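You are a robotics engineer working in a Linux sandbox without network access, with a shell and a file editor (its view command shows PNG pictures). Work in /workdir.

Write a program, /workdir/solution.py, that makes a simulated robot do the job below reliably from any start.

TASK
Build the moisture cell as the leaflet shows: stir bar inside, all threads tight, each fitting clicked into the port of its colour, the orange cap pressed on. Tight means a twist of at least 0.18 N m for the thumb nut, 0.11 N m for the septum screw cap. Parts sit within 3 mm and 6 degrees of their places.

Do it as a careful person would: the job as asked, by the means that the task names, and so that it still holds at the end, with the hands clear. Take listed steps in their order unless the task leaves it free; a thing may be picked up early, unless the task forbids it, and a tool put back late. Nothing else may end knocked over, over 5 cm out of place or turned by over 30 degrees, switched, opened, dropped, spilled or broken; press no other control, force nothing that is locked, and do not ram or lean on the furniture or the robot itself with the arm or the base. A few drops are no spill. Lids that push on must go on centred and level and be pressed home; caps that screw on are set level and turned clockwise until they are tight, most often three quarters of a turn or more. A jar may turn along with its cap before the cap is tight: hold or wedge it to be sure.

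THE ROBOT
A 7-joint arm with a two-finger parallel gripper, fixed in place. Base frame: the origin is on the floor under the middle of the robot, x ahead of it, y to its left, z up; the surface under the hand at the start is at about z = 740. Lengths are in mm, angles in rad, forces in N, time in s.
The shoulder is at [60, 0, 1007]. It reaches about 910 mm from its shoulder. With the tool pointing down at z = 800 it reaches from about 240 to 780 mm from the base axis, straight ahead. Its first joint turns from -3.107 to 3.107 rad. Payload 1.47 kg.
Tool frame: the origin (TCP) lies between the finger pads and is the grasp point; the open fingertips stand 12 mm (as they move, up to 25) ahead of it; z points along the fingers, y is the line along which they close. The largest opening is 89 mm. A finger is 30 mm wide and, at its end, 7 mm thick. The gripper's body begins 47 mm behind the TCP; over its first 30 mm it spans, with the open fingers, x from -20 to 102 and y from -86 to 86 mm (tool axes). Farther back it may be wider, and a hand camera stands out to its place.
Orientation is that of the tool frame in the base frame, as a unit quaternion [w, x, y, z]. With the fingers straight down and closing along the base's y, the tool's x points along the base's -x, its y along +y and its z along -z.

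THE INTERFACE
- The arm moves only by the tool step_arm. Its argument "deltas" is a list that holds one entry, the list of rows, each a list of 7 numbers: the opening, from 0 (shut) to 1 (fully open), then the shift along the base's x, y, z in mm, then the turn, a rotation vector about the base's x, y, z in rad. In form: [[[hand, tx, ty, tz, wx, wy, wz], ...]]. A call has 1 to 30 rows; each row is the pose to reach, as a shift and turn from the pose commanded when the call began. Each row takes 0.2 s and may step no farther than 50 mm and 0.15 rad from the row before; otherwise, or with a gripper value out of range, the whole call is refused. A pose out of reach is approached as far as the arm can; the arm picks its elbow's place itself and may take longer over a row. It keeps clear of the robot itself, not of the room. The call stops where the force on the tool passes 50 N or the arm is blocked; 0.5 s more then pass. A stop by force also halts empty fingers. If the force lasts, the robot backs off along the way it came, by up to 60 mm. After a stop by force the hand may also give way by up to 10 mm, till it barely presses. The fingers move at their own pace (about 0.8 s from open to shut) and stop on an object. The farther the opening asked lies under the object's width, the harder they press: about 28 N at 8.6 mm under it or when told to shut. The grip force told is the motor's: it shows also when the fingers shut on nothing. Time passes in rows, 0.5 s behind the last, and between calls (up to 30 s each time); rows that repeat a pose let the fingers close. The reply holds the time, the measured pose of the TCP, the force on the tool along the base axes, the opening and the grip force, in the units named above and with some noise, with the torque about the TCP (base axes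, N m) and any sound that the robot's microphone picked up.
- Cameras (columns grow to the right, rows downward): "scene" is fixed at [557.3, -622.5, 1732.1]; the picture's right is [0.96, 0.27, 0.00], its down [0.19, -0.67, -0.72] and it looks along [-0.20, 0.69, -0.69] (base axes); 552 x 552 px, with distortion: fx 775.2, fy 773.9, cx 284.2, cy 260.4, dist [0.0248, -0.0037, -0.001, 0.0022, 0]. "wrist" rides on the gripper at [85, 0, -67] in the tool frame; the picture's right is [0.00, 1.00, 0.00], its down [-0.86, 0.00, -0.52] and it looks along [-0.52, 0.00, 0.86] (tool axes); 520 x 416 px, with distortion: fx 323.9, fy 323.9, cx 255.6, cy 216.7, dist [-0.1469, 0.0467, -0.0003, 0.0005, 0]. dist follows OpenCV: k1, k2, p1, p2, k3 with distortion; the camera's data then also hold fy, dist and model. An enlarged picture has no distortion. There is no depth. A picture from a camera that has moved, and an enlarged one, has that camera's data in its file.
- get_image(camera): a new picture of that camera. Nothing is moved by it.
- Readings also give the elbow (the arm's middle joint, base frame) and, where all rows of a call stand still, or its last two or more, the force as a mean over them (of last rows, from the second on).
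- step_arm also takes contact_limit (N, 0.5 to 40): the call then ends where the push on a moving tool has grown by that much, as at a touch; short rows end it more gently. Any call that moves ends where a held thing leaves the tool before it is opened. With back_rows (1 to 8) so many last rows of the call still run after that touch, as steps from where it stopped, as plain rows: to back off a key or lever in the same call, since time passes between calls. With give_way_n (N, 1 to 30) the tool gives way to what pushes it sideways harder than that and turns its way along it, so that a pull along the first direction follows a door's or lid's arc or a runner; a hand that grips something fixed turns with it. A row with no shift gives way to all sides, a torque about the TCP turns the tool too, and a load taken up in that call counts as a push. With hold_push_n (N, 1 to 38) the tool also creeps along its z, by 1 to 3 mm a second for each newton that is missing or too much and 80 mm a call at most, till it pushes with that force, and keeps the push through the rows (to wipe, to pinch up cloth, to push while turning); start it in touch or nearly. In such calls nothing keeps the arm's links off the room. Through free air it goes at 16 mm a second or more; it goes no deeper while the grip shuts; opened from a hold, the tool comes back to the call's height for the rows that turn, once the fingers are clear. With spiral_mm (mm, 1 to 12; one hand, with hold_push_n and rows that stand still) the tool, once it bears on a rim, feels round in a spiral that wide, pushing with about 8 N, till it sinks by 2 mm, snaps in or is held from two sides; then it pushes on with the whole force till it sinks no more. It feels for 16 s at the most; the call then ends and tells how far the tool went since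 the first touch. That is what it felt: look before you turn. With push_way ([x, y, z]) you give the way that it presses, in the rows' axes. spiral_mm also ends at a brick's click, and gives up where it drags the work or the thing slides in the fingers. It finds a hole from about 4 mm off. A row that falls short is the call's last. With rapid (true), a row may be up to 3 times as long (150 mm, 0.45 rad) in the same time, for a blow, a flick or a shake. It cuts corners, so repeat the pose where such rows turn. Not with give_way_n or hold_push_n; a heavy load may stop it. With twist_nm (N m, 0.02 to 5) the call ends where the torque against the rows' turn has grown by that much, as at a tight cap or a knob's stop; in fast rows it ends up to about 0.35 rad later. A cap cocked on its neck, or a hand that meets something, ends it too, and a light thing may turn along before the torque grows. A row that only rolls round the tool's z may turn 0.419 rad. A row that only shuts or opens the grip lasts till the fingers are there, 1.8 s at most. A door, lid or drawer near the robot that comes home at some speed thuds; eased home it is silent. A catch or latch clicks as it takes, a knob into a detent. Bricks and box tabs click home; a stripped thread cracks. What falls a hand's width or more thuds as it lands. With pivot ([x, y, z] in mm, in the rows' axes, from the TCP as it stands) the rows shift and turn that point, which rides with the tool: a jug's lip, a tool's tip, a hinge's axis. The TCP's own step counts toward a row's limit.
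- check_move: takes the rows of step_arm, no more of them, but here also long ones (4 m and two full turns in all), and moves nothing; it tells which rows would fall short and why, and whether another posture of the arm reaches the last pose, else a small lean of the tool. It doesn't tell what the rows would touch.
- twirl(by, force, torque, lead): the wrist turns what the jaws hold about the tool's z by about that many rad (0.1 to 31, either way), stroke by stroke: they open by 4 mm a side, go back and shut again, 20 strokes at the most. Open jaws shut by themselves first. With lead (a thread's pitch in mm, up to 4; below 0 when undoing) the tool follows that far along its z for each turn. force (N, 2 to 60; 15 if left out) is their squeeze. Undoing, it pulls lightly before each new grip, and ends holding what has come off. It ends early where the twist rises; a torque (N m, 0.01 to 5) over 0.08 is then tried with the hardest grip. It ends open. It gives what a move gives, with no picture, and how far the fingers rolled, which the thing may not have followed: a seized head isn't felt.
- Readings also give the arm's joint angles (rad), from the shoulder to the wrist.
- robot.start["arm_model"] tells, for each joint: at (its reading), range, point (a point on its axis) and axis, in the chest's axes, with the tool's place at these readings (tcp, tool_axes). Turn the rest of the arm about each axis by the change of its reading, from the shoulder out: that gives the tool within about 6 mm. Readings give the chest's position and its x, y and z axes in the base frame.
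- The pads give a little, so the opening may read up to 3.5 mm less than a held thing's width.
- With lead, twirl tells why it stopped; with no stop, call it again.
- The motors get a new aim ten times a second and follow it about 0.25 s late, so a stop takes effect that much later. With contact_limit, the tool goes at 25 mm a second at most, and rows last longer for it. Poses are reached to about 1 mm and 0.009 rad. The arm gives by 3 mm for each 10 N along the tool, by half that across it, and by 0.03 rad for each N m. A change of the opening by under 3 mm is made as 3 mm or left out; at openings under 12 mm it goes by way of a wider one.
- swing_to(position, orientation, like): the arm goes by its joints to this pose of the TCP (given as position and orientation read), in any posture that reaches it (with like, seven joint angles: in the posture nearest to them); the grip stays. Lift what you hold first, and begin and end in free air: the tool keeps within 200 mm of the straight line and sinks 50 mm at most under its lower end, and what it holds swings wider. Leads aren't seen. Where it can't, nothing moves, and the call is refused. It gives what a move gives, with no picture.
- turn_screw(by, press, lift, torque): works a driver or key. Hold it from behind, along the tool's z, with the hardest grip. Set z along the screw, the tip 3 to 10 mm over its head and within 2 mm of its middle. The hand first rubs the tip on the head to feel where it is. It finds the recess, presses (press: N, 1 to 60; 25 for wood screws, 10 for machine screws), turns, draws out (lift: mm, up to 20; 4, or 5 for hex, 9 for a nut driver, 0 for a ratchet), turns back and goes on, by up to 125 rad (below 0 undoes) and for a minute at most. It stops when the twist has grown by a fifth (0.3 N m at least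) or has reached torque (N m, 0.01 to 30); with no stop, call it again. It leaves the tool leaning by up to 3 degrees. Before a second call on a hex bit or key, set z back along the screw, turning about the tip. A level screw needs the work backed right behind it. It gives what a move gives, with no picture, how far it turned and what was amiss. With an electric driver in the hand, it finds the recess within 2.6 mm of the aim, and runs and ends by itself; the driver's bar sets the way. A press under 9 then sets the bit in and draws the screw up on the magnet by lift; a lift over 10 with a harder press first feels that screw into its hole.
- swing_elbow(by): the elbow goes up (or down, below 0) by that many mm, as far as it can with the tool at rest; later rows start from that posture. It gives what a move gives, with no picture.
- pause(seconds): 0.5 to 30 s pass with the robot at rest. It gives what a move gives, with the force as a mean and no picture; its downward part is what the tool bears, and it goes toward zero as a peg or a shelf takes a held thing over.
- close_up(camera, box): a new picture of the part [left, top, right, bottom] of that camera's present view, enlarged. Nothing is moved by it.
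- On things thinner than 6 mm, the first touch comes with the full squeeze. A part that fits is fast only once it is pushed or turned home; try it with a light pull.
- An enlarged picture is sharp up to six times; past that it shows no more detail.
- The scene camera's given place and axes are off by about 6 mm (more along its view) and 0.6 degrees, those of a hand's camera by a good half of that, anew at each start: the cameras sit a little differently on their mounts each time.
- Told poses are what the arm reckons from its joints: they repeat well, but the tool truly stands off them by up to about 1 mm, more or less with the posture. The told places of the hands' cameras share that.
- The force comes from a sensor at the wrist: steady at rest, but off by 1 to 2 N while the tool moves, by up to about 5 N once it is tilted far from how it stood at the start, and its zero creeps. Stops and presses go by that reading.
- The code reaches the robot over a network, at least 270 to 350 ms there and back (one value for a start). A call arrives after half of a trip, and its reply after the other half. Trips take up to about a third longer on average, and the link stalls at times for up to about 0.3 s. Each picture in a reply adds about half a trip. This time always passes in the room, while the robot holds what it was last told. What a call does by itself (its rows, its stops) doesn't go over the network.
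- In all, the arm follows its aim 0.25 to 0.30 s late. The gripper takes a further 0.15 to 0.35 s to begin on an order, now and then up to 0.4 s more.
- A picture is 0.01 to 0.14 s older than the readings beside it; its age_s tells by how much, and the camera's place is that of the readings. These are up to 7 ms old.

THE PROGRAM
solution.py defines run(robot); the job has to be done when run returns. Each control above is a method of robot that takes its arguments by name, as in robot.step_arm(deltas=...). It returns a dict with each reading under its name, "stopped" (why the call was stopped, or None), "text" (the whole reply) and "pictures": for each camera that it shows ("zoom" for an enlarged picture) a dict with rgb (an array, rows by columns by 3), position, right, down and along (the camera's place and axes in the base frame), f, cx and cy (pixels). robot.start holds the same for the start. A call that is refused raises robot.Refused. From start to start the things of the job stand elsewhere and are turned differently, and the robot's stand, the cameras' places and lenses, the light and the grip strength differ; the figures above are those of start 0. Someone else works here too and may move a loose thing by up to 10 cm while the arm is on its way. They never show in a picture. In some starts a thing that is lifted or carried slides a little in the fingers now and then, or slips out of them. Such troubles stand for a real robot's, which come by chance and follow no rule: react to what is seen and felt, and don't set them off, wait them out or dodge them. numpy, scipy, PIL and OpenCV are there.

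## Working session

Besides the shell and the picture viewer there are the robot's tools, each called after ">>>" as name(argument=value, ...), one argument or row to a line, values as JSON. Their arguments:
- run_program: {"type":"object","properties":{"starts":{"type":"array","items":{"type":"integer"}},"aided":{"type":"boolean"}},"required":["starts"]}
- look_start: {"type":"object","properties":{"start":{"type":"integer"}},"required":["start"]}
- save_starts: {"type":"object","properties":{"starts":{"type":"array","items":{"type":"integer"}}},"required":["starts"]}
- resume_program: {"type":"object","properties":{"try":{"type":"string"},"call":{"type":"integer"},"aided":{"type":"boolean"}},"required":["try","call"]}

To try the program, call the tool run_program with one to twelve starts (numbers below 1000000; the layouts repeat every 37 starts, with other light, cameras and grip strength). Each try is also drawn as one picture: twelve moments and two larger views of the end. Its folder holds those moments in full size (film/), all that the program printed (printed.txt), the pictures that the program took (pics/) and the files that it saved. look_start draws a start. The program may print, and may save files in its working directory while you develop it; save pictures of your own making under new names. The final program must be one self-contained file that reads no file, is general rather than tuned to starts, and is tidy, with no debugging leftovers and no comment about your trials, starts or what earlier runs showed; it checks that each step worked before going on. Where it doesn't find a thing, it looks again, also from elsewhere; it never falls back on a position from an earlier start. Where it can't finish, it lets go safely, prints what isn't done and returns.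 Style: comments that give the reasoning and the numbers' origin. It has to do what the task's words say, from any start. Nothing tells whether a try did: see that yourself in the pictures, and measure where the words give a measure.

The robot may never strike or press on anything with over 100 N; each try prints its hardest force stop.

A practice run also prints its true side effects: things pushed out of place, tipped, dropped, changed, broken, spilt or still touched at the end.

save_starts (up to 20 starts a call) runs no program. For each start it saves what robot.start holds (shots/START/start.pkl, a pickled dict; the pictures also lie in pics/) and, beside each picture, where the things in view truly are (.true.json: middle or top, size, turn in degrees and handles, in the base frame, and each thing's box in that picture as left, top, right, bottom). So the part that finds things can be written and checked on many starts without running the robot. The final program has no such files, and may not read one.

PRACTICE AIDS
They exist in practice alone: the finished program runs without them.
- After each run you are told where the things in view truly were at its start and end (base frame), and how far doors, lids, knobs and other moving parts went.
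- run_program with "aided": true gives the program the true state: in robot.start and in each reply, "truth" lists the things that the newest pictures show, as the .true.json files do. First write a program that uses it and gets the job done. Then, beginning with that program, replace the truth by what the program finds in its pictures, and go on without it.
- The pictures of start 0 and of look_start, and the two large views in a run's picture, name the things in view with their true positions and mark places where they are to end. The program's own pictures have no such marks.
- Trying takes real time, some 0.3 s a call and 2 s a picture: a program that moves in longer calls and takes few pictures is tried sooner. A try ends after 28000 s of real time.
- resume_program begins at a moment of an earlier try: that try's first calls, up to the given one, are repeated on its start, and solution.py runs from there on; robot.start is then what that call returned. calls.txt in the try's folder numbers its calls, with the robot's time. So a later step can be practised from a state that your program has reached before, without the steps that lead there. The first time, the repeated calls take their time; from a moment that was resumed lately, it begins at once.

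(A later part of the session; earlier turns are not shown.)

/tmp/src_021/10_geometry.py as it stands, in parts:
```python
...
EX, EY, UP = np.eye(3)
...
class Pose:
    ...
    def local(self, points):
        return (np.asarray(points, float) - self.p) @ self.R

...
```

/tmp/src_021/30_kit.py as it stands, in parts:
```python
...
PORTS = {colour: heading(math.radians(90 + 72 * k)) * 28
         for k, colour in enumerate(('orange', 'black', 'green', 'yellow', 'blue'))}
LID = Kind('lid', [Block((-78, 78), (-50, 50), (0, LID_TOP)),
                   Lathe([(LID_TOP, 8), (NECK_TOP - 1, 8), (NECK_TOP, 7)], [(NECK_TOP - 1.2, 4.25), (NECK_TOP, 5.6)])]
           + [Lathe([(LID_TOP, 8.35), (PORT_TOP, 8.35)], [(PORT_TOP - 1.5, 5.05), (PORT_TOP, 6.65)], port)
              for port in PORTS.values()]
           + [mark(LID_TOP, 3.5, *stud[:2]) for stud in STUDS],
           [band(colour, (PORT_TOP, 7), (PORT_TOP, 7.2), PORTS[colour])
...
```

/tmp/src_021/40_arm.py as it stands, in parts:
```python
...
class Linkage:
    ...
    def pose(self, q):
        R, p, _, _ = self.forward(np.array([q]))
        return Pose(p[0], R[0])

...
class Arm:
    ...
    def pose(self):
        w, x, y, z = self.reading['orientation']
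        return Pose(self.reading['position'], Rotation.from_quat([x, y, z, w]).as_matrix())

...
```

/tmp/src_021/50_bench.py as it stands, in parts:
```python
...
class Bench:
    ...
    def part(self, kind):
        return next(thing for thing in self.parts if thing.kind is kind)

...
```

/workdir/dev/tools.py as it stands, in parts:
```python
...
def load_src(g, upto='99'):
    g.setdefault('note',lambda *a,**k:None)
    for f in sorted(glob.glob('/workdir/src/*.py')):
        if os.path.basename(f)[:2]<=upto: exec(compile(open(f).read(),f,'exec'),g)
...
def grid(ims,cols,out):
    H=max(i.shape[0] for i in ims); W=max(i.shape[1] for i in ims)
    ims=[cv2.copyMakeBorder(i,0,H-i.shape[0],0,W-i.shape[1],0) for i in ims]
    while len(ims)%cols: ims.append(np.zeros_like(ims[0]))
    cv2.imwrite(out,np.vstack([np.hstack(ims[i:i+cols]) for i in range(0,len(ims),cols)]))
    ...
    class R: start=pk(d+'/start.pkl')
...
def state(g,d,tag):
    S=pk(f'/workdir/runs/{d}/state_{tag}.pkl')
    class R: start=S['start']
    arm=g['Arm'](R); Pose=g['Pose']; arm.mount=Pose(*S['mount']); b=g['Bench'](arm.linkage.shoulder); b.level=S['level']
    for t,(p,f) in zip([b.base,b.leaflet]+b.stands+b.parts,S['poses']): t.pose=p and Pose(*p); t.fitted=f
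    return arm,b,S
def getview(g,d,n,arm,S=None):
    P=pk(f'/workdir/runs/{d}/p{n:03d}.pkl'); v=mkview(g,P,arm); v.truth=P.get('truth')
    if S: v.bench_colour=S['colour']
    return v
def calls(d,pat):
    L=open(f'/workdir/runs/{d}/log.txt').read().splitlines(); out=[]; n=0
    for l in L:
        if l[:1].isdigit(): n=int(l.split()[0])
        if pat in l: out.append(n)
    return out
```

```bash
cd /workdir; for s in 1 12 15 18 19 37 40 41 43 44 47; do echo -n "$s: "; grep -h "^truth" runs/021_start$s/log.txt | grep -E "lid|glass|ring|nut" | sed -E "s/truth //; s/array//g; s/ +/ /g" | tr '\n' ' '; echo; done | cut -c1-420; grep -A30 'plan lid' runs/021_start41/log.txt | cut -c1-200
```

```text
1: [('glass cell', ([ 0.4 , 0.97, 70.15]), 0)] [('seal ring', ([ 0.4 , 0.97, 103.15]), 0)] [('cell lid', ([ -0.61, -0.03, 123.15]), 0)] [('thumb nut', ([-54.49, 106.03, 7.15]), 0), ('thumb nut', ([-63.58, 20.04, 127.15]), 0)] [('thumb nut', ([ 64.42, 19.9 , 127.15]), 0), ('thumb nut', ([-63.58, 20.04, 127.15]), 0)] 
12: [('glass cell', ([ 0.45, -0.06, 70.53]), 0)] [('seal ring', ([ 0.45, -0.06, 103.53]), 0)] [('cell lid', ([ 0.45, -0.06, 123.53]), 0)] [('thumb nut', ([-188.96, -179.78, 7.53]), 0), ('thumb nut', ([-63.91, 20.41, 127.53]), 0)] [('thumb nut', ([ 64.07, 19.77, 127.53]), 0), ('thumb nut', ([-63.91, 20.41, 127.53]), 0)] 
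15: [('glass cell', ([ 0.3 , 2.45, 70.18]), 0)] [('seal ring', ([ 0.3 , 2.45, 103.18]), 0)] [('cell lid', ([ 1.71, 1.04, 123.18]), 0)] [('thumb nut', ([-64.05, 21.56, 127.18]), 0), ('thumb nut', ([-374.51, -134.61, 7.18]), 0)] [('thumb nut', ([-64.05, 21.56, 127.18]), 0), ('thumb nut', ([ 63.94, 20.82, 127.18]), 0)] 
18: [('glass cell', ([ 0.45, 0.6 , 70.53]), 0)] [('seal ring', ([ 0.45, 0.6 , 103.53]), 0)] [('cell lid', ([ 0.45, -0.4 , 123.53]), 0)] [('thumb nut', ([-63.53, 19.66, 127.53]), 0), ('thumb nut', ([-187.47, 84.78, 7.53]), 0)] [('thumb nut', ([-63.53, 19.66, 127.53]), 0), ('thumb nut', ([ 64.47, 19.55, 127.53]), 0)] 
19: [('glass cell', ([ 0.29, -0.79, 70.71]), 0)] [('seal ring', ([ 1. , -0.08, 103.71]), 0)] [('cell lid', ([ -1.12, -0.79, 123.71]), 0)] [('thumb nut', ([-64.05, 18.32, 127.71]), 0), ('thumb nut', ([-135.5 , -137.94, 7.71]), 0)] [('thumb nut', ([-64.05, 18.32, 127.71]), 0), ('thumb nut', ([ 63.93, 19. , 127.71]), 0)] 
37: [('glass cell', ([ 0.77, -0.44, 72.1 ]), 0)] [('seal ring', ([ 0.06, 0.27, 105.1 ]), 0)] [('cell lid', ([ 0.06, 0.27, 125.1 ]), 0)] [('thumb nut', ([ 116.06, -163.76, 9.1 ]), 0), ('thumb nut', ([-64.29, 19.35, 129.1 ]), 0)] [('thumb nut', ([ 64.41, 19.37, 129.1 ]), 0), ('thumb nut', ([-64.29, 19.35, 129.1 ]), 0)] 
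40: [('glass cell', ([ 0.14, 0.68, 70.49]), 0)] [('seal ring', ([ 0.14, 0.68, 103.49]), 0)] [('cell lid', ([ 0.14, 0.68, 123.49]), 0)] [('thumb nut', ([-183.01, -169.73, 7.49]), 0), ('thumb nut', ([-64.21, 19.77, 127.49]), 0)] [('thumb nut', ([ 63.78, 20.47, 127.49]), 0), ('thumb nut', ([-64.21, 19.77, 127.49]), 0)] 
41: [('glass cell', ([-0.39, 1.21, 71.1 ]), 0)] [('seal ring', ([ 0.32, 1.92, 104.1 ]), 0)] [('cell lid', ([ 0.32, -0.91, 124.1 ]), 0)] [('thumb nut', ([-202.76, -179.65, 8.1 ]), 0), ('thumb nut', ([-64.01, 19.65, 128.1 ]), 0)] [('thumb nut', ([ 63.98, 20.25, 128.1 ]), 0), ('thumb nut', ([-64.01, 19.65, 128.1 ]), 0)] 
43: [('glass cell', ([-0.3 , -0.09, 70.86]), 0)] [('seal ring', ([ -0.3 , -0.09, 103.86]), 0)] [('cell lid', ([ 0.41, 0.62, 123.86]), 0)] [('thumb nut', ([-63.23, 19.03, 127.86]), 0), ('thumb nut', ([-331.2 , 53.8 , 7.86]), 0)] [('thumb nut', ([-63.23, 19.03, 127.86]), 0), ('thumb nut', ([ 64.05, 18.98, 127.86]), 0)] 
44: [('glass cell', ([-0.95, 0.83, 70.28]), 0)] [('seal ring', ([ -0.95, 0.83, 103.28]), 0)] [('cell lid', ([ 1.17, 0.12, 123.28]), 0)] [('thumb nut', ([-264.71, -180.89, 7.28]), 0), ('thumb nut', ([-63.88, 19.92, 127.28]), 0)] [('thumb nut', ([ 63.39, 19.92, 127.28]), 0), ('thumb nut', ([-63.88, 19.92, 127.28]), 0)] 
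47: [('glass cell', ([ 0.15, 0.77, 71.11]), 0)] [('seal ring', ([ 0.15, 0.77, 104.11]), 0)] [('cell lid', ([ -0.56, 0.07, 124.11]), 0)] [('thumb nut', ([-294.68, -173.94, 8.11]), 0), ('thumb nut', ([-64.2 , 19.85, 128.11]), 0)] [('thumb nut', ([ 64.49, 19.88, 128.11]), 0), ('thumb nut', ([-64.2 , 19.85, 128.11]), 0)] 
# plan lid (np.float64(2.0), np.float64(3.590138221520697e-09), array([ 0.,  0., -1.]), array([ 0. ,  0. , 19.8]))
96 step_arm (2, array([0.34, 0.  , 0.  , 0.  , 0.  , 0.  , 0.  ]), {}) t 176.3 p [509.1, 367.3, 907.7] F [-0.02, -0.01, -0.27] T [0.01, 0.02, 0.0] w 30.4 0.0 4.7s
97 swing_to {} t 180.6 p [383.4, 207.8, 914.6] F [0.2, 0.2, -0.2] T [-0.03, 0.04, -0.01] w 30.4 0.0 q [0.553, -0.22, 0.017, 2.433, 0.003, 0.929, -1.365] dq 0.02 6.0s
98 swing_to {} t 181.9 p [383.8, 208.0, 844.4] F [-0.2, -0.3, -0.3] T [0.05, -0.03, 0.0] w 30.4 0.2 q [0.55, -0.079, 0.021, 2.52, 0.002, 0.702, -1.361] dq 0.02 1.9s
99 close_up None
# inspect lid [0.06 0.27 0.  ] 0.8 0.77
100 step_arm (2, array([  0.34,   0.09,   0.42, -30.2 ,   0.  ,  -0.  ,   0.  ]), {}) t 183.8 p [384.0, 208.4, 814.6] F [-0.2, 0.2, -0.3] T [-0.03, -0.02, 0.0] w 30.4 0.0 2.4s
101 step_arm (7, array([  0.34,  -0.  ,  -0.  , -30.4 ,   0.  ,   0.  ,   0.  ]), {'contact_limit': 4.0}) t 186.2 p [384.2, 208.9, 783.9] F [-0.1, -0.5, 0.0] T [0.07, -0.02, 0.0] w 30.4 0.0 3.0s
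102 step_arm (2, array([0., 0., 0., 0., 0., 0., 0.]), {}) t 188.0 p [384.0, 208.8, 783.7] F [-0.23, -0.31, 0.09] T [0.11, 0.11, 0.03] w 15.9 27.6 6.4s
103 close_up None
# in hand [ 0.24 -0.12 -0.63] [-0. -0. -0.] 0.89
104 step_arm (2, array([ 0.,  0.,  0., 45.,  0.,  0.,  0.]), {}) t 190.2 p [383.5, 208.7, 829.4] F [-0.1, -0.2, -1.9] T [0.03, -0.01, 0.0] w 15.9 28.2 5.4s
105 swing_to {} t 191.9 p [383.9, 209.2, 900.4] F [-0.2, 0.0, -2.2] T [0.0, -0.02, 0.0] w 15.9 27.2 q [0.539, -0.192, 0.033, 2.45, 0.009, 0.883, -1.363] dq 0.00 4.7s
106 swing_to {} t 196.1 p [479.4, 337.8, 1013.8] F [-0.4, -0.2, -1.9] T [0.02, -0.06, 0.0] w 15.9 28.0 q [0.674, 0.211, 0.003, 1.644, 0.0, 1.29, 1.463] dq 0.01 9.7s
107 swing_to {} t 197.3 p [479.9, 337.9, 943.8] F [-0.6, -0.2, -1.6] T [0.03, -0.08, 0.0] w 15.9 28.1 q [0.67, 0.25, 0.009, 1.794, -0.002, 1.1, 1.463] dq 0.01 3.9s
108 step_arm (1, array([  0.  ,  -0.26,  -0.25, -15.6 ,   0.  ,  -0.  ,  -0.  ]), {}) t 198.3 p [479.3, 337.6, 928.5] F [-0.3, 0.0, -1.9] T [0.0, -0.04, -0.01] w 15.9 28.0 3.7s
109 close_up None
# in hand [ 0.2  -0.11 -0.58] [-0. -0. -0.] 0.89
110 step_arm (1, array([  0.  ,   0.03,   0.11, -12.88,   0.  ,   0.  ,   0.  ]), {}) t 200.2 p [479.4, 337.7, 915.2] F [-0.2, -0.2, -1.6] T [0.02, -0.03, -0.01] w 15.9 28.1 4.4s
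111 step_arm (10, array([  0.  ,  -0.  ,  -0.  , -24.08,   0.  ,   0.  ,   0.  ]), {'contact_limit': 4.0}) t 203.4 p [480.3, 338.3, 893.9] F [-0.4, -0.1, -0.2] T [0.07, 0.04, 0.05] w 15.9 27.7 stopped
# touch 0.78 [-0.2   0.1   1.4   0.05  0.07  0.06]
112 step_arm (2, array([0.29, 0.  , 0.  , 0.  , 0.  , 0.  , 0.  ]), {}) t 205.0 p [479.0, 337.2, 894.1] F [-0.19, -0.05, -0.39] T [-0.02, -0.03, 0.0] w 25.5 0.2 4.9s
113 step_arm (5, array([ 0.29,  0.  ,  0.  , 12.  ,  0.  ,  0.  ,  0.  ]), {}) t 206.8 p [479.7, 337.9, 906.3] F [-0.2, 0.2, -0.6] T [-0.03, -0.02, -0.01] w 25.5 0.0 4.1s
114 step_arm (1, array([ 0.29,  0.  ,  0.  , 30.  ,  0.  ,  0.  ,  0.  ]), {}) t 208.0 p [478.9, 337.3, 936.2] F [-0.4, -0.2, -0.3] T [0.03, -0.05, 0.0] w 25.5 0.0 3.4s
115 close_up None
# sight base [ 0.69 -3.06  0.01] 0.44
# on cell lid [-0.5  -0.3   0.93] [0.77 0.77 0.14 0.04 0.01]
truth [('cell lid', array([  0.32,  -0.91, 124.1 ]), 0)]
=== STATE 04 call 115
# DONE lid
# plan thumb nut (np.float64(2.0), np.float64(2.8282907345283296e-09), array([ 0.,  0., -1.]), array([0. , 0. , 8.8]))
```

```bash
cd /workdir/dev; grep -A62 'TROUBLE the port stopper does' ../runs/021_start40/log.txt | grep -E '^#|^truth' | cut -c1-190; python - <<'EOF'
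from tools import *
load_src(globals())
d='021_start40'
ns=[n for n in calls(d,'# in hand') if 396<n<500][:6]; print(ns)
grid([cv2.imread(f'/workdir/runs/{d}/o{n:03d}.png') for n in ns],3,'/workdir/v/a.png')
arm,b,S=state(globals(),d,'13')
port=b.part(LID).pose(PORTS['yellow']+UP*18); print('port',port)
for n in ns:
    v=getview(globals(),d,n,arm,S)
    print(n,[(t['name'],v.tool.local(t['centre']),t['centre'],t['tilt']) for t in v.truth if t['name']=='port stopper'], v.tool.axis, v.tool.R[:,0])
EOF
```

```text
# TROUBLE the port stopper does not go in
# in hand [ 0.02 -0.02 -0.41] [-0.    0.01  0.  ] 0.66
# plan port stopper (np.float64(3.01238241867941), np.float64(0.046024824043464425), array([ 1.,  0., -0.]), array([ 1.,  0., 36.]))
# inspect port stopper [-1.37  1.63  0.  ] 0.84 0.73
# in hand [-1.31 -0.44  0.08] [-0.   -0.07  0.  ] 0.77
# in hand [ 0.07 -0.03 -0.25] [-0. -0.  0.] 0.78
# sight lid [1.12 1.35 0.04] 0.7
# touch 13.55 [-0.1  -0.2   0.3  -0.04  0.   -0.01]
# pushed 3.75 [ 4.8   5.4  11.9   0.44 -0.08 -0.1 ] True
# sight lid [-0.9   0.71  0.03] 0.58
# on cell port stopper [-0.    0.07  0.02] [0.51 0.38 0.18 0.1  0.04]
truth [('port stopper', array([ 16.4 , -21.24, 137.49]), 1)]
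# DONE port stopper
# plan drain tube (np.float64(1.75), np.float64(1.3360510288147498e-09), array([ 0.,  0., -1.]), array([ 0.,  0., 77.]))
[397, 402, 412, 425, 440, 457]
port [475.05 380.96 868.01]
397 [('port stopper', array([ 6.76, -0.18, 23.65]), [445.0, 198.0, 748.0], 90)] [-0.16  0.11 -0.98] [-0.82  0.54  0.19]
402 [('port stopper', array([ 6.81,  0.1 , 23.82]), [475.0, 381.0, 908.0], 0)] [ 0.    0.98 -0.19] [ 0.01 -0.19 -0.98]
412 [('port stopper', array([ 7.03,  0.65, 23.14]), [475.0, 379.0, 907.0], 7)] [ 0.    0.98 -0.22] [ 0.01 -0.22 -0.97]
425 [('port stopper', array([ 6.22, -0.  , 23.56]), [475.0, 379.0, 906.0], 3)] [-0.    0.99 -0.15] [ 0.   -0.15 -0.99]
440 [('port stopper', array([ 6.93, -0.36, 23.48]), [443.0, 199.0, 775.0], 92)] [-0.11  0.08 -0.99] [-0.83  0.55  0.14]
457 [('port stopper', array([-11.04,  -0.28,  24.17]), [444.0, 200.0, 748.0], 90)] [-0. -0. -1.] [ 0.83 -0.56  0.  ]
```

View /workdir/v/a.png

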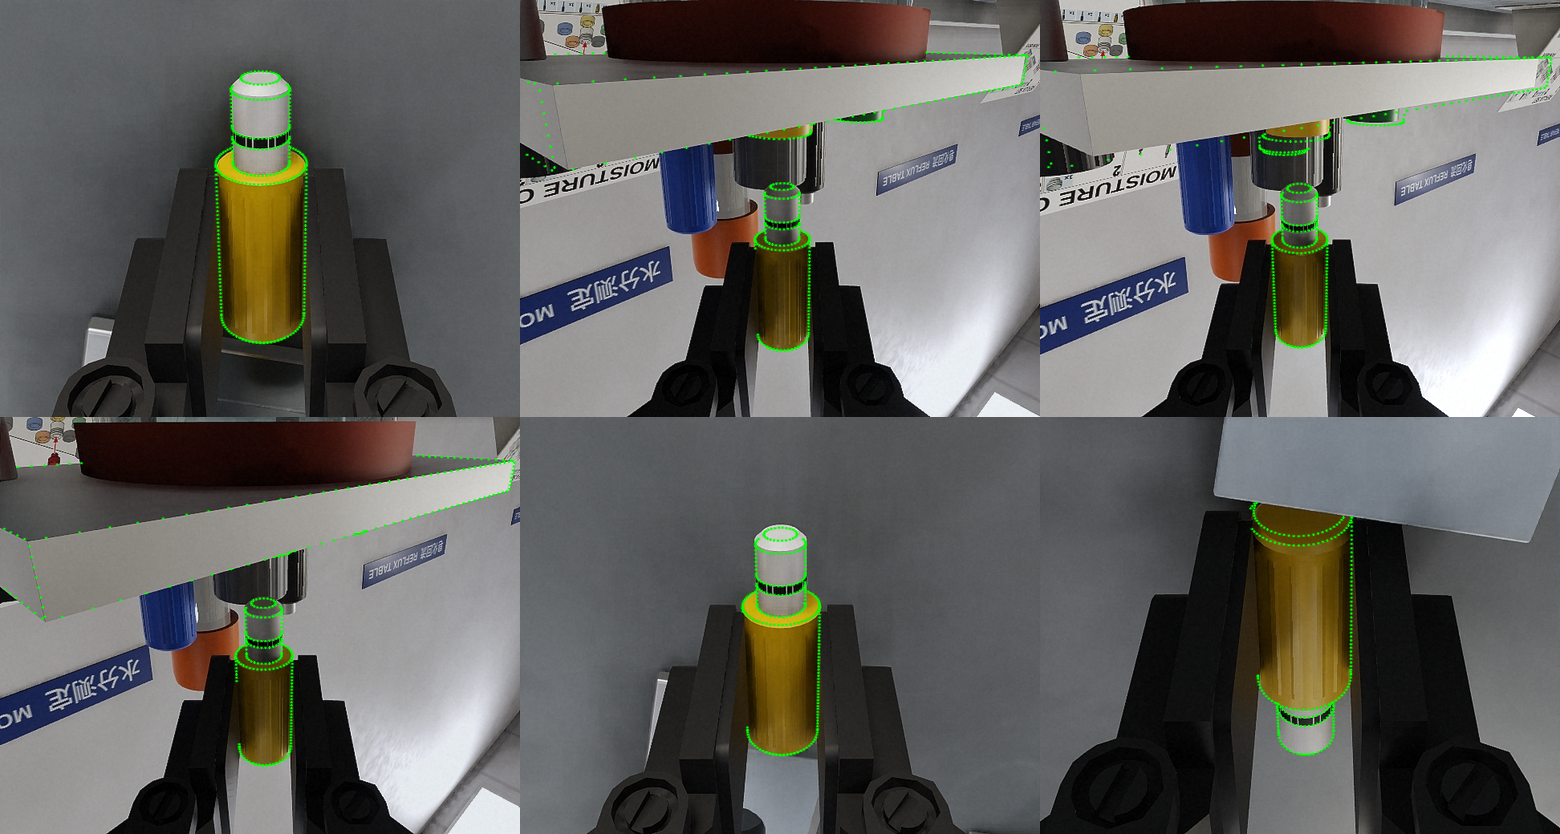

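```bash
cd /workdir; wc -l src/*; ls dev; ls runs | tail -8
```

```text
   221 src/10_geometry.py
   304 src/20_vision.py
   146 src/30_kit.py
   269 src/40_arm.py
   163 src/50_bench.py
   249 src/60_finding.py
   311 src/70_grasps.py
   257 src/80_eyes.py
   226 src/85_hands.py
   310 src/90_build.py
  2456 total
P0.pkl
P1.pkl
P2.pkl
P3.pkl
bases.pkl
build.py
c1.py
c2.py
cal.pkl
dry.py
e1.py
e2.py
e3.py
e4.py
e5.py
e50.py
e51.py
e6.py
ed.py
g2.py
graph.py
hem.py
hook.py
k1.py
lay.py
lay2.py
lg.sh
m1.py
m2.py
m2h.py
m3.py
m4.py
m5.py
m6.py
metro.py
mkworlds.py
mont.py
ov.py
pv.py
rect.py
t1.py
t10.py
t11.py
t2.py
t3.py
t4.py
t40.py
t41.py
t42.py
t43.py
t44.py
t5.py
t50.py
t51.py
t52.py
t53.py
t54.py
t55.py
t56.py
t57.py
t6.py
t7.py
t8.py
t9.py
tools.py
w.py
worlds
x1.py
x2.py
x_lib.py
y1.py
y2.py
y3.py
y4.py
y5a.py
y5b.py
y6.py
y7.py
y8.py
021_start44
021_start47
022_start16
023_start16
024_start16
025_start16
026_start16
027_start16
```

```bash
cd /workdir; cat src/70_grasps*
```

```text
# ---------------------------------------------------------------- choosing a grasp

SPINS = np.arange(24) * math.pi / 12
RISES = (1.2, 4.2, 5.4)  # heights for the fingertips: over the bench, over a stand's foot, over the base's bolts
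RING_WALL = 40.7  # a flat pad bridges 3 mm of the ring's inside, so the jaws' middle lies on this radius


def leans(pose):
    """Whether a part lies or slants, rather than standing on one of its ends."""
    return abs(pose.axis[2]) < 0.94


def spun(kind, pose):
    """Poses that can't be told from this one; a leaning part's have their y level, for the jaws to close along."""
    if kind.period:
        return [pose]
    if not leans(pose):
        return [pose * upright((0, 0, 0), spin) for spin in SPINS]
    level = unit(np.cross(UP, pose.axis))
    poses = [Pose(pose.p, np.column_stack([np.cross(y, pose.axis), y, pose.axis])) for y in (level, -level)]
    return poses + [p * Pose(2 * kind.middle, turn(EY * math.pi)) for p in poses if kind in (BAR, SIEVE)]


class Hold:
    """A way to take a part: the tool's pose in the part's frame, and the width between the pads."""

    def __init__(self, tool, width, cost):
        self.tool, self.width, self.cost = tool, width, cost

    @property
    def coaxial(self):
        return self.tool.axis[2] < -0.999 and norm(self.tool.p[:2]) < 0.5


def pinches(kind, grip, start, end, depth=0.0):
    """Holds across a part's axis that suit the poses at both ends of a move, the best first.

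    Each is given by the tool's tilt against that axis and by the place of the fingertips' middle.
    At the end these may reach farther down than usual by `depth`."""
    width, low, high = grip
    stretch = np.outer(np.arange(low + 0.5, high), UP)
    tips = np.array([(side, 0, h) for side in range(-15, 16) for h in np.arange(low - 12, high + 12)], float)
    holds = []
    for tilt in np.arange(-16, 16) * math.pi / 16:
        R = tool_down((0, 0, 0), 0, tilt).R
        fits, cost = np.ones(len(tips), bool), 0.0
        for pose, steepest, extra in ((start, 1.2, 0), (end, 1.6, depth)):
            up = pose.axis[2] if leans(pose) and kind is not LID else np.sign(pose.axis[2])
            down = np.array([math.copysign(math.sqrt(1 - up ** 2), tilt), 0, -up])
            # The lower corner of the fingertips stays 1.2 mm off the bench, or off what the part goes into.
            floor, lean = -low if up == 1 else kind.extent(down), angle_between(R[:, 2], down)
            fits &= (tips @ down + 14 * abs(R[:, 0] @ down) <= floor + extra - 1.2) & (lean < steepest)
            cost += 0.8 * lean ** 2 + 0.5 * (lean > 0.1)
        across, _, ahead = np.moveaxis((stretch - tips[fits, None]) @ R, -1, 0)
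        # The pads' flat is 26 wide and 36 long; the longer their line of touch, the surer the hold.
        touch = (np.abs(across) < 13) & (ahead < 0) & (ahead > -36)
        length = np.maximum(touch.sum(1), 0.1)
        cost = cost + 14 / length + 0.07 * np.abs((across * touch).sum(1) / length) + 0.01 * (ahead < -25).sum(1)
        taken = set()
        for tip, price in sorted(zip(tips[fits][length >= 4], cost[length >= 4]), key=lambda pair: pair[1]):
            cell = round(tip[0] / 5), (tip[2] - low) // 5
            if cell not in taken:
                taken.add(cell)
                holds.append(Hold(Pose(tip - R[:, 2] * tips_ahead(width), R), width, price))
    if kind is RING:
        holds = [Hold(hold.tool.shifted(EY * y), width, hold.cost) for hold in holds for y in (RING_WALL, -RING_WALL)
                 if abs(hold.tool(UP * tips_ahead(width))[0]) < 9]
    if kind is GLASS:  # it is large enough to meet the gripper's body
        points = hand_points(width + 4, True)[0]
        holds = [hold for hold in holds if kind.solids[0].distance(hold.tool(points)).min() > 1]
    if kind is LID:
        holds = [Hold(upright((0, 0, 0), spin) * hold.tool, width, hold.cost) for hold in holds for spin in SPINS]
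    return sorted(holds, key=lambda hold: hold.cost)


def end_holds(kind):
    """Holds on the two ends of a part that lies where the fingers don't fit beside it.

    The jaws may close askew, as long as the line between the two touches stays in the pads' friction cone."""
    points, holds = husk(kind), []
    for askew in (0, 0.2, -0.2, 0.35, -0.35):
        frame = turn(EX * askew)
        along = points @ frame[:, 2]
        first, last = (points[np.abs(along - end) < 0.3].mean(0) * [0, 1, 1] for end in (along.min(), along.max()))
        width, middle = np.ptp(along), (first + last) / 2
        if width > FULL_OPEN - 10 or angle_between(last - first, frame[:, 2]) > 0.3:
            continue
        for way, lean, side, rise in itertools.product((1, -1), (0, 0.25, -0.25), (0, 5, -5, 10, -10), RISES):
            R = frame @ np.column_stack([way * EY, way * UP, EX]) @ turn(EY * lean)
            tip = middle + frame @ [kind.radius - rise - 14 * abs(math.sin(lean)), side, 0]
            depth = (tip - middle) @ R[:, 2]
            if depth > 2.5:
                cost = 2 + 0.08 * abs(side) + 8 / depth + 2 * abs(askew)
                holds.append(Hold(Pose(tip - R[:, 2] * tips_ahead(width), R), width, cost))
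    return holds


class Approach:
    """The hand at one end of a move: the part's pose as it is spun for that, the posture and the opening."""

    def __init__(self, pose=None, posture=None, opening=0.0, cost=math.inf):
        self.pose, self.posture, self.opening, self.cost = pose, posture, opening, cost


class Site:
    """One end of a move: a part's pose, the things that the hand may come near there, and the gaps
    beside each pad that are tried, the widest first."""

    def __init__(self, pilot, kind, pose, skip, spares):
        self.pilot, self.pose, self.poses, self.skip, self.spares = pilot, pose, spun(kind, pose), skip, spares
        self.reached = {}
        self.tight = False  # whether the hand makes do with smaller margins

    def postures(self, hold):
        """Postures and their awkwardness for each spin; holds with one tilt differ too little to matter."""
        key = hold.tool.R.round(2).tobytes(), round(hold.tool.p[1] / 30)
        if key not in self.reached:
            self.reached[key] = self.pilot.linkage.inverse([pose * hold.tool for pose in self.poses])
        return self.reached[key]

    def over_bench(self, tools, opening):
        """At which of some tool poses the whole hand stays over the bench."""
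        points, need = hand_points(round(opening), self.tight)
        return np.array([np.min(tool(points)[:, 2] - need) for tool in tools]) > self.pilot.bench.level - 0.5

    def tightness(self, tools, opening):
        """The price of coming straight down to each tool pose: infinite where the hand would touch."""
        bench, (points, need) = self.pilot.bench, hand_points(round(opening), self.tight)
        points = np.array([tool(points) for tool in tools])
        gap = np.where(self.over_bench(tools, opening), 5.0, -1.0)
        for other in self.pilot.blocked:
            gap[[norm(tool.p - other.p) < 7 and np.abs(tool.R - other.R).max() < 0.15 for tool in tools]] = -1
        for lift in (0, 4, 20, 45):
            free = gap > 0
            if free.any():
                found = bench.gaps(points[free] + UP * lift, need, self.skip, 5).min(1)
                # What lies just under the fingertips does no harm, so only a touch counts at the very end.
                gap[free] = np.minimum(gap[free], found if lift else np.where(found > 0, 5, -1))
        return np.where(gap > 0, 0.12 * (5 - gap) ** 2, np.inf)

    def approach(self, hold, budget=12.0):
        """The cheapest approach with a hold; its cost is infinite if none is within the budget."""
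        tools, (postures, awkward) = [pose * hold.tool for pose in self.poses], self.postures(hold)
        best = Approach()
        for spare in self.spares:
            opening, costs = min(hold.width + 2 * spare, FULL_OPEN), awkward + 0.2 * (self.spares[0] - spare)
            worth = np.flatnonzero(costs < min(budget, best.cost - 0.1))
            if len(worth):
                costs[worth] += self.tightness([tools[k] for k in worth], opening)
            for k in sorted(worth[costs[worth] < min(budget, best.cost)], key=costs.__getitem__):
                (posture,), (exact,) = self.pilot.linkage.inverse([tools[k]], postures[k])
                if exact < awkward[k] + 1.5 and self.pilot.limb_gap(posture) > 0:
                    best = Approach(self.poses[k], posture, opening, costs[k])
                    break
        return best


def source(pilot, thing):
    return Site(pilot, thing.kind, thing.pose, (thing,), (7, 5, 3.5))


def destination(pilot, thing, goal, hosts=()):
    return Site(pilot, thing.kind, goal, (thing, *hosts), (5, 3.2))


def best_hold(holds, start, end, budget=12.0):
    """The cheapest of some holds that works at both sites, with the approach at the first; or None."""
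    best = None
    for hold in holds:
        if hold.cost > budget:
            break
        if hold.cost + start.postures(hold)[1].min() + end.postures(hold)[1].min() < budget:
            cost = hold.cost + end.approach(hold, budget - hold.cost).cost
            taking = start.approach(hold, budget - cost) if cost < budget else Approach()
            if taking.pose:
                best, budget = (hold, taking), cost + taking.cost - 0.25  # only a clear gain is worth more search
    return best


def holds_for(kind, pose, goal):
    """The holds with which a part may be built in: threads are turned about the tool's axis, and the soft ring
    keeps its shape only between upright pads."""
    holds = pinches(kind, kind.grip, pose, goal)
    if kind in (NUT, SCREW_CAP):
        return [hold for hold in holds if hold.coaxial]
    return [hold for hold in holds if kind is not RING or hold.tool.axis[2] < -0.999]


def free_spots(pilot, finder, thing):
    """Points on the bench in easy reach that have much room round them, the best first."""
    bench, shoulder = pilot.bench, pilot.linkage.shoulder * [1, 1, 0]
    points = np.array([shoulder + heading(a) * r + UP * (bench.level + 10)
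                       for r in range(380, 661, 20) for a in np.arange(0, 2 * math.pi, 20 / r)])
    points = points[[finder.inside(point) > thing.kind.radius + 50 for point in points]]
    room = bench.gaps(points, 0, (thing,), 130)
    merit = room - 0.05 * np.linalg.norm(points - thing.middle, axis=1) - 0.1 * np.abs(
        np.linalg.norm((points - shoulder)[:, :2], axis=1) - 500)
    spots = []
    for k in np.argsort(-merit):
        if room[k] > norm(thing.kind.hull.half[:2]) + 25 and all(norm(points[k] - spot) > 110 for spot in spots):
            spots.append(points[k])
    return spots[:4]


def ways_out(pilot, thing, rest, tight=False, fall=0.0):
    """Holds, each with its approach, by which a part can be lifted and let go `fall` mm over such a rest on the
    bench; the best first."""
    kind, start = thing.kind, source(pilot, thing)
    start.tight = tight
    end = destination(pilot, thing, pilot.bench.resting(kind, rest, (0, 0), 0).shifted(UP * fall))
    grip = GLASS_FOOT if kind is GLASS and thing.pose.axis[2] < -0.7 else kind.grip
    holds = pinches(kind, grip, thing.pose, end.pose, fall + grip[1] * (rest == 'upright'))
    if rest == 'lying' and abs(thing.pose.axis[2]) < 0.5:
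        holds += end_holds(kind)
    ways, budget = [], 14.0
    for hold in sorted(holds, key=lambda hold: hold.cost):
        if hold.cost < budget and end.over_bench([pose * hold.tool for pose in end.poses[:4]], hold.width + 6).any():
            if (taking := start.approach(hold, budget - hold.cost)).pose:
                ways.append((hold, taking))
                budget = min(budget, hold.cost + taking.cost + 1.5)
    return sorted(ways, key=lambda way: way[0].cost + way[1].cost)


def parking_rests(thing):
    """How a part may be put down. One that is upside down has to be laid on its side first."""
    kind, up = thing.kind, thing.pose.axis[2]
    if kind in (RING, LID):
        return ('upright',)
    stands = kind.rests[0] == 'upright' and up > (-0.7 if kind in (GLASS, NUT, SCREW_CAP) else 0.7)
    return ('upright', 'lying') if stands else ('lying',)


def parking(pilot, finder, thing):
    """The approach to a pose on the open bench from which a part is easy to take, with the hold and the
    approach that lift it from where it is; or None."""
    for rest, fall, tight in itertools.product(parking_rests(thing), (0, 6, 12), (False, True)):
        # Fingers that turn a squat part over can't set it quite down, so they let it go a little over the bench.
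        if fall and abs(angle_between(thing.pose.axis, UP) - TILTS[rest]) < 0.7:
            continue
        ways = ways_out(pilot, thing, rest, tight, fall)[:8]
        for spot in free_spots(pilot, finder, thing) if ways else ():
            # A lying part is easiest to stand up when its lower end points away from the robot.
            inward = bearing(pilot.linkage.shoulder - spot)
            for yaw in inward + np.array([0, 0.7, -0.7, 1.4, -1.4]) if rest == 'lying' else [thing.pose.yaw]:
                pose = pilot.bench.resting(thing.kind, rest, spot, yaw).shifted(UP * fall)
                end = destination(pilot, thing, pose)
                for hold, taking in ways:
                    if (placing := end.approach(hold, 2.5)).pose:
                        return placing, hold, taking
    return None


def slides(pilot, finder, thing):
    """Shifts by which a part can be slid over the bench without meeting anything, into the most room first."""
    bench, points, ranked = pilot.bench, thing.pose(husk(thing.kind)), []
    touching = min(bench.room(points, 0, (thing,)), 0) - 0.7
    # A lying part has to be pushed nearly along its axis, or it would roll away.
    ways = [(bearing(thing.pose.axis) + end + askew, abs(askew)) for end in (0, math.pi)
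            for askew in np.linspace(-0.6, 0.6, 13)] if leans(thing.pose) else [(spin, 0) for spin in SPINS]
    ways += [(bench.base.pose.yaw + spin, 0.7) for spin in SPINS[::6]]
    for (yaw, askew), distance in itertools.product(ways, (30, 50, 70, 100)):
        shift = heading(yaw) * distance
        path = np.array([points + shift * share for share in np.linspace(0, 1, distance // 4)])
        if bench.room(path, 0, (thing,)) > touching and finder.inside(thing.middle + shift) > 40:
            gaps = bench.gaps(path[-1], 0, (thing,), 30)
            ranked.append((0.1 * distance + 10 * askew - gaps.mean() - gaps.min() / 2, shift))
    return [shift for _, shift in sorted(ranked, key=lambda pair: pair[0])]


def pushers(pilot, thing, way):
    """Poses of the shut fingers from which a finger's back meets a part low down when they move along a way."""
    points, across, hand = thing.pose(husk(thing.kind)), np.cross(UP, way), hand_points(0)[0]
    # A finger's back slopes by 0.4 rad. Unless it is rolled upright, it meets a standing part at the top and tips it.
    for roll, lean, facing in itertools.product((0, 0.45) if leans(thing.pose) else (0.45, 0), (0, 0.2, -0.2), (1, -1)):
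        R = turn(-across * roll) @ tool_down((0, 0, 0), bearing(way) + facing * math.pi / 2, lean).R
        nose = way + UP * (roll - 0.4)
        rear = points[points @ nose < np.min(points @ nose) + 2].mean(0)
        for side, rise in itertools.product((0, 5, -5, 9, -9, 12, -12), RISES):
            tip = rear + across * side
            tip[2] = pilot.bench.level + rise + 14 * abs(math.sin(lean)) + 7 * math.sin(roll)
            if (rear - tip) @ R[:, 2] > -1:
                continue
            for back in range(12, 60, 4):
                tool = Pose(tip - way * back - R[:, 2] * tips_ahead(0), R)
                own = thing.pose.local(np.vstack([tool(hand) + UP * lift for lift in (0, 20, 45)]))
                if min(solid.distance(own).min() for solid in thing.kind.solids) > 3:
                    yield tool
                    break


def shoving(pilot, finder, thing):
    """For a part that no grasp can reach: the tool pose of the shut fingers just behind it, its posture, and the
    shift that pushes the part into the open; or None."""
    site, hopeless = source(pilot, thing), set()
    site.tight = True
    for shift in slides(pilot, finder, thing):
        way = round(bearing(shift), 2)
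        if way in hopeless:
            continue
        hopeless.add(way)
        for tool in pushers(pilot, thing, unit(shift)):
            if site.tightness([tool], 0)[0] < np.inf:
                hopeless.discard(way)
                tools = [tool.shifted(shift * share) for share in np.linspace(0, 1, 6)]
                if site.tightness(tools, 0).max() < np.inf:
                    postures, awkward = pilot.linkage.inverse(tools)
                    if awkward.max() < 5 and all(pilot.limb_gap(posture) > 0 for posture in postures):
                        return tool, postures[0], shift
    return None
```

```bash
cd /workdir; cat src/85_hands*
```

```text
# ---------------------------------------------------------------- handling

class Hands:
    """Takes parts up, brings them to their places, and presses and screws them home."""

    def __init__(self, eyes):
        self.eyes, self.pilot, self.arm, self.bench = eyes, eyes.pilot, eyes.arm, eyes.bench
        self.hold, self.origin = None, None  # how the carried part is held, and the approach that took it
        self.doubted = set()  # the parts that were once let go again because they looked wrong in the fingers

    @property
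    def load(self):
        """The pose of the carried part."""
        return self.arm.pose * self.pilot.seat

    @property
    def holding(self):
        """The pads give by up to 3.5 mm; empty fingers go on to the opening asked, 8 mm or more under the width."""
        return self.arm.width > self.hold.width - 4.5

    def check_hold(self):
        if not self.holding:
            raise Trouble(f'the {self.pilot.carried.kind.name} slipped out of the fingers')

    def feel_down(self, distance, limit=4.0, stride=5.0):
        """Sinks till it has gone so far or the push has grown by the limit; gives how much was left to go."""
        end = self.arm.pose.p[2] - distance
        self.arm.shift(-UP * distance, stride=stride, contact_limit=limit)
        return self.arm.pose.p[2] - end

    def push(self, force, point, home):
        """Pushes down through a point, harder and harder, till it clicks, the tool has sunk to the height
        `home` or the force is reached; then takes the load off. Side forces would jam a plug, so each step
        also undoes those that it feels."""
        arm = self.arm
        for _ in range(16):
            if arm.clicked or arm.pose.p[2] < home or arm.wrench[2] > force - 1.5:
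                break
            arm.bear(min(max(arm.wrench[2], 0) + 6, force), point)
        note('pushed', arm.pose.p[2] - home, arm.wrench, arm.clicked)
        arm.bear(0, point)

    def feel_round(self):
        """Finds an opening on whose rim the carried part has caught."""
        self.arm.rows(np.zeros((2, 6)), hold_push_n=8, spiral_mm=3, push_way=[0, 0, -1])
        self.arm.bear(0, self.load.p)

    def take(self, thing, hold, taking):
        """Grasps a part after a close look at it. If it has moved, records that and tells so with False."""
        arm, pilot = self.arm, self.pilot
        thing.pose = taking.pose
        pilot.set_jaws(taking.opening)
        tool, points = thing.pose * hold.tool, thing.pose(husk(thing.kind))
        above = tool.shifted(UP * pilot.headroom(tool, 10))
        lookouts = [above.shifted(-tool.axis * back) for back in (30, 15, 0)]
        postures, awkward = arm.linkage.inverse(lookouts, taking.posture)
        k = next((k for k in (0, 1) if awkward[k] < np.inf and pilot.gap(lookouts[k], postures[k]) > 8), 2)
        hidden_from_lookout = self.eyes.covered(lookouts[k], points, (thing,)) > 0.4
        if hidden_from_lookout:
            next(self.eyes.stations(points, 215, (thing,), 0.1), None)
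        else:
            pilot.travel(lookouts[k], postures[k])
        pose = self.eyes.inspect(thing)
        if pose is None:
            self.eyes.find_again(thing)
            return False
        moved = np.linalg.norm(pose(husk(thing.kind)) - points, axis=1).max()
        thing.pose, tool = pose, pose * hold.tool
        if moved > 4 or (moved > 1.2 and np.isinf(source(pilot, thing).tightness([tool], taking.opening)[0])):
            return False
        if hidden_from_lookout:
            pilot.travel(lookouts[k], postures[k])
        self.origin = Approach(pose, taking.posture, taking.opening)
        self.close_on(thing, hold, tool, above.p[2] - tool.p[2])
        # The part can have been moved since the close look, and yet have come between the fingers.
        _, share = self.eyes.in_hand(self.eyes.close_up(self.load(husk(thing.kind)), 12, ()))
        if share < 0.35 and thing not in self.doubted:
            self.doubted.add(thing)
            self.let_go(taking.opening, pose)
            return False
        return True

    def close_on(self, thing, hold, tool, height):
        """Comes down from a height to a tool pose, and shuts the fingers on the part there."""
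        arm, tip = self.arm, UP * tips_ahead(hold.width)
        arm.move(tool.shifted(UP * height))
        arm.settle(tool.shifted(UP * height), tip, 0.7)
        left = self.feel_down(arm.pose.p[2] - tool.p[2])
        if left > 2.5:
            self.pilot.blocked.append(tool)
            raise Trouble(f'the fingers met something on their way to the {thing.kind.name}')
        arm.settle(tool.shifted(UP * max(left, 0)), tip, 0.7)
        arm.grip(max(hold.width - 10, 0) if hold.width > 22 else 0)
        if not -4.5 < arm.width - hold.width < 2:
            self.pilot.blocked.append(tool)
            arm.grip(self.origin.opening)
            raise Trouble(f'the fingers did not close on the {thing.kind.name}')
        # Shutting has drawn the part into the middle between the pads.
        seat = arm.pose.inverse() * thing.pose
        anchor = hold.tool(tip)
        self.pilot.carried, self.pilot.seat, self.hold = thing, seat.shifted(-EY * seat(anchor)[1]), hold
        thing.pose = None

    def carry(self, placing, height, host=None):
        """Carries the part to a height over the pose that an approach gives, and looks how it sits in the
        fingers. Gives that pose as the same picture has it, so that the camera's errors cancel."""
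        pilot, kind = self.pilot, self.pilot.carried.kind
        tool = (placing.pose * pilot.seat.inverse()).shifted(UP * height)
        pilot.travel(tool, placing.posture)
        self.check_hold()
        view = self.eyes.close_up(np.vstack([self.load(husk(kind)), placing.pose(husk(kind))]), 15, (host,))
        seat, share = self.eyes.in_hand(view)
        if share > 0.45:
            # A swing of under 0.025 rad is within the fit's scatter.
            swung = norm(rotvec_of(seat.R @ pilot.seat.R.T)) > 0.025 or kind is LID
            pilot.seat = seat if swung else pilot.seat.shifted(seat(kind.middle) - pilot.seat(kind.middle))
        if host is None or kind is LID:  # the lid hides the studs
            return placing.pose
        view.screens.append((kind.solids, self.load))
        return placing.pose.shifted(self.eyes.sight(host, view))

    def aim(self, goal, height, point=(0, 0, 0)):
        """Brings a point of the carried part exactly over its goal."""
        tool = goal.shifted(UP * height) * self.pilot.seat.inverse()
        if self.arm.move(tool, 15):
            raise Trouble(f'the hand was stopped with the {self.pilot.carried.kind.name} in it')
        self.arm.settle(tool, self.pilot.seat(point), 0.3)
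        self.arm.tare()

    def left(self, goal):
        """How far the carried part still stands over its goal."""
        self.check_hold()
        return self.load.p[2] - goal.p[2]

    def let_go(self, opening, pose):
        """Opens the fingers on a part that then rests in a pose, and rises clear of it."""
        arm, pilot, thing = self.arm, self.pilot, self.pilot.carried
        arm.grip(opening)
        for left in reversed(range(3)):
            pilot.carried, thing.pose = None, pose
            arm.shift(UP * 12, stride=2.5)  # rubber rides up with a pad at a quick start
            self.rise()
            if thing.kind is not RING or not self.clinging(thing):
                return
            if left:
                self.peel_off(pose)
        arm.grip(0)
        raise Trouble(f'the {thing.kind.name} clings to a finger')

    def clinging(self, thing):
        """Whether a part that was let go has come up with one of the pads; then it counts as carried again."""
        pilot, seat, aside = self.pilot, self.pilot.seat, (self.arm.width - self.hold.width) / 2
        view = self.eyes.close_up(self.load(husk(thing.kind)), 15, (thing,))
        for side in (1, -1, 0):
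            pilot.carried, pilot.seat = thing, seat.shifted(EY * side * aside)
            pilot.seat, share = self.eyes.in_hand(view)
            if share > 0.5:
                thing.pose = None
                return True
        pilot.carried = None
        return False

    def peel_off(self, pose):
        """Lays a clinging part down in a pose and leans the hand, which draws the pad's corners off it in turn."""
        arm = self.arm
        self.aim(upright(pose.p, self.load.yaw), 12)
        self.feel_down(12, stride=2.5)
        # The pad's lower corner, 14 mm from its middle, stays at its height.
        leaning = [arm.pose.turned(turn(arm.pose.R[:, 1] * lean), arm.pose(UP * tips_ahead(arm.width))).shifted(UP * 5)
                   for lean in (0.4, -0.4)]
        self.pilot.carried = None
        arm.move(max(leaning, key=lambda tool: self.pilot.gap(tool.shifted(UP * 10))), 1.5, contact_limit=4)

    def rise(self):
        self.pilot.rise(max(30, self.pilot.headroom(self.arm.pose, 24)))

    def set_down(self, placing):
        """Sets the carried part on the bench, or back into the stand that it came from."""
        points = placing.pose(husk(self.pilot.carried.kind))
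        entry = next((lift for lift in range(0, 80, 4) if self.bench.room(points + UP * lift, 0) > 0), 0)
        self.carry(placing, entry + 25)
        self.aim(placing.pose, entry + 6)
        self.feel_down(entry + 9, stride=2.5)
        self.let_go(placing.opening, placing.pose)

    def shove(self, thing, tool, posture, shift):
        """Slides a part over the bench with the shut fingers, which come down behind it at a tool pose."""
        arm = self.arm
        self.pilot.set_jaws(0)
        above = tool.shifted(UP * self.pilot.headroom(tool, 10))
        self.pilot.travel(above, posture)
        arm.settle(above, UP * tips_ahead(0), 0.7)
        self.pilot.blocked.append(tool)  # should the part stay where it is, the next try is another one
        if self.feel_down(arm.pose.p[2] - tool.p[2]) < 2.5:
            start = arm.pose.p
            arm.shift(shift + unit(shift) * 4, stride=5, contact_limit=6)
            arm.shift(-unit(shift) * 3)
            self.eyes.lost[thing], thing.pose = thing.middle + arm.pose.p - start, None
        self.rise()

    def press(self, thing, pose):
        """Presses a part home from above with the shut fingertips: harder than the pads' friction would allow."""
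        arm, kind = self.arm, thing.kind
        site = Site(self.pilot, kind, pose, (thing,), (0,))
        tips = UP * (kind.height + tips_ahead(0))
        holds = [Hold(tool_down(tips + EX * aside, 0), 0, 0) for aside in (0, 4, -4, 7, -7)]
        hold, coming = next(((hold, coming) for hold in holds if (coming := site.approach(hold)).pose), (None, None))
        if hold is None:
            raise Trouble(f'there is no room to press on the {kind.name}')
        self.pilot.set_jaws(0)
        above = (coming.pose * hold.tool).shifted(UP * 16)
        self.pilot.travel(above, coming.posture)
        arm.settle(above, UP * tips_ahead(0), 0.7)
        arm.tare()
        self.feel_down(19, stride=2.5)
        # The stiffest push fits take 45 N, and the robot stops itself at 50.
        self.push(45, pose(UP * kind.height), above.p[2] - 19)
        self.rise()

    def twirl(self, angle, lead, torque):
        """Turns a threaded part clockwise; gives how far, and whether the twist rose to the torque."""
        reply = self.arm.call('twirl', by=angle, force=15, torque=torque, lead=lead)
        self.arm.opening = self.arm.width + 0.3
        return abs(reply['fingers rolled']), 'torque asked' in (reply['stopped'] or '')
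```

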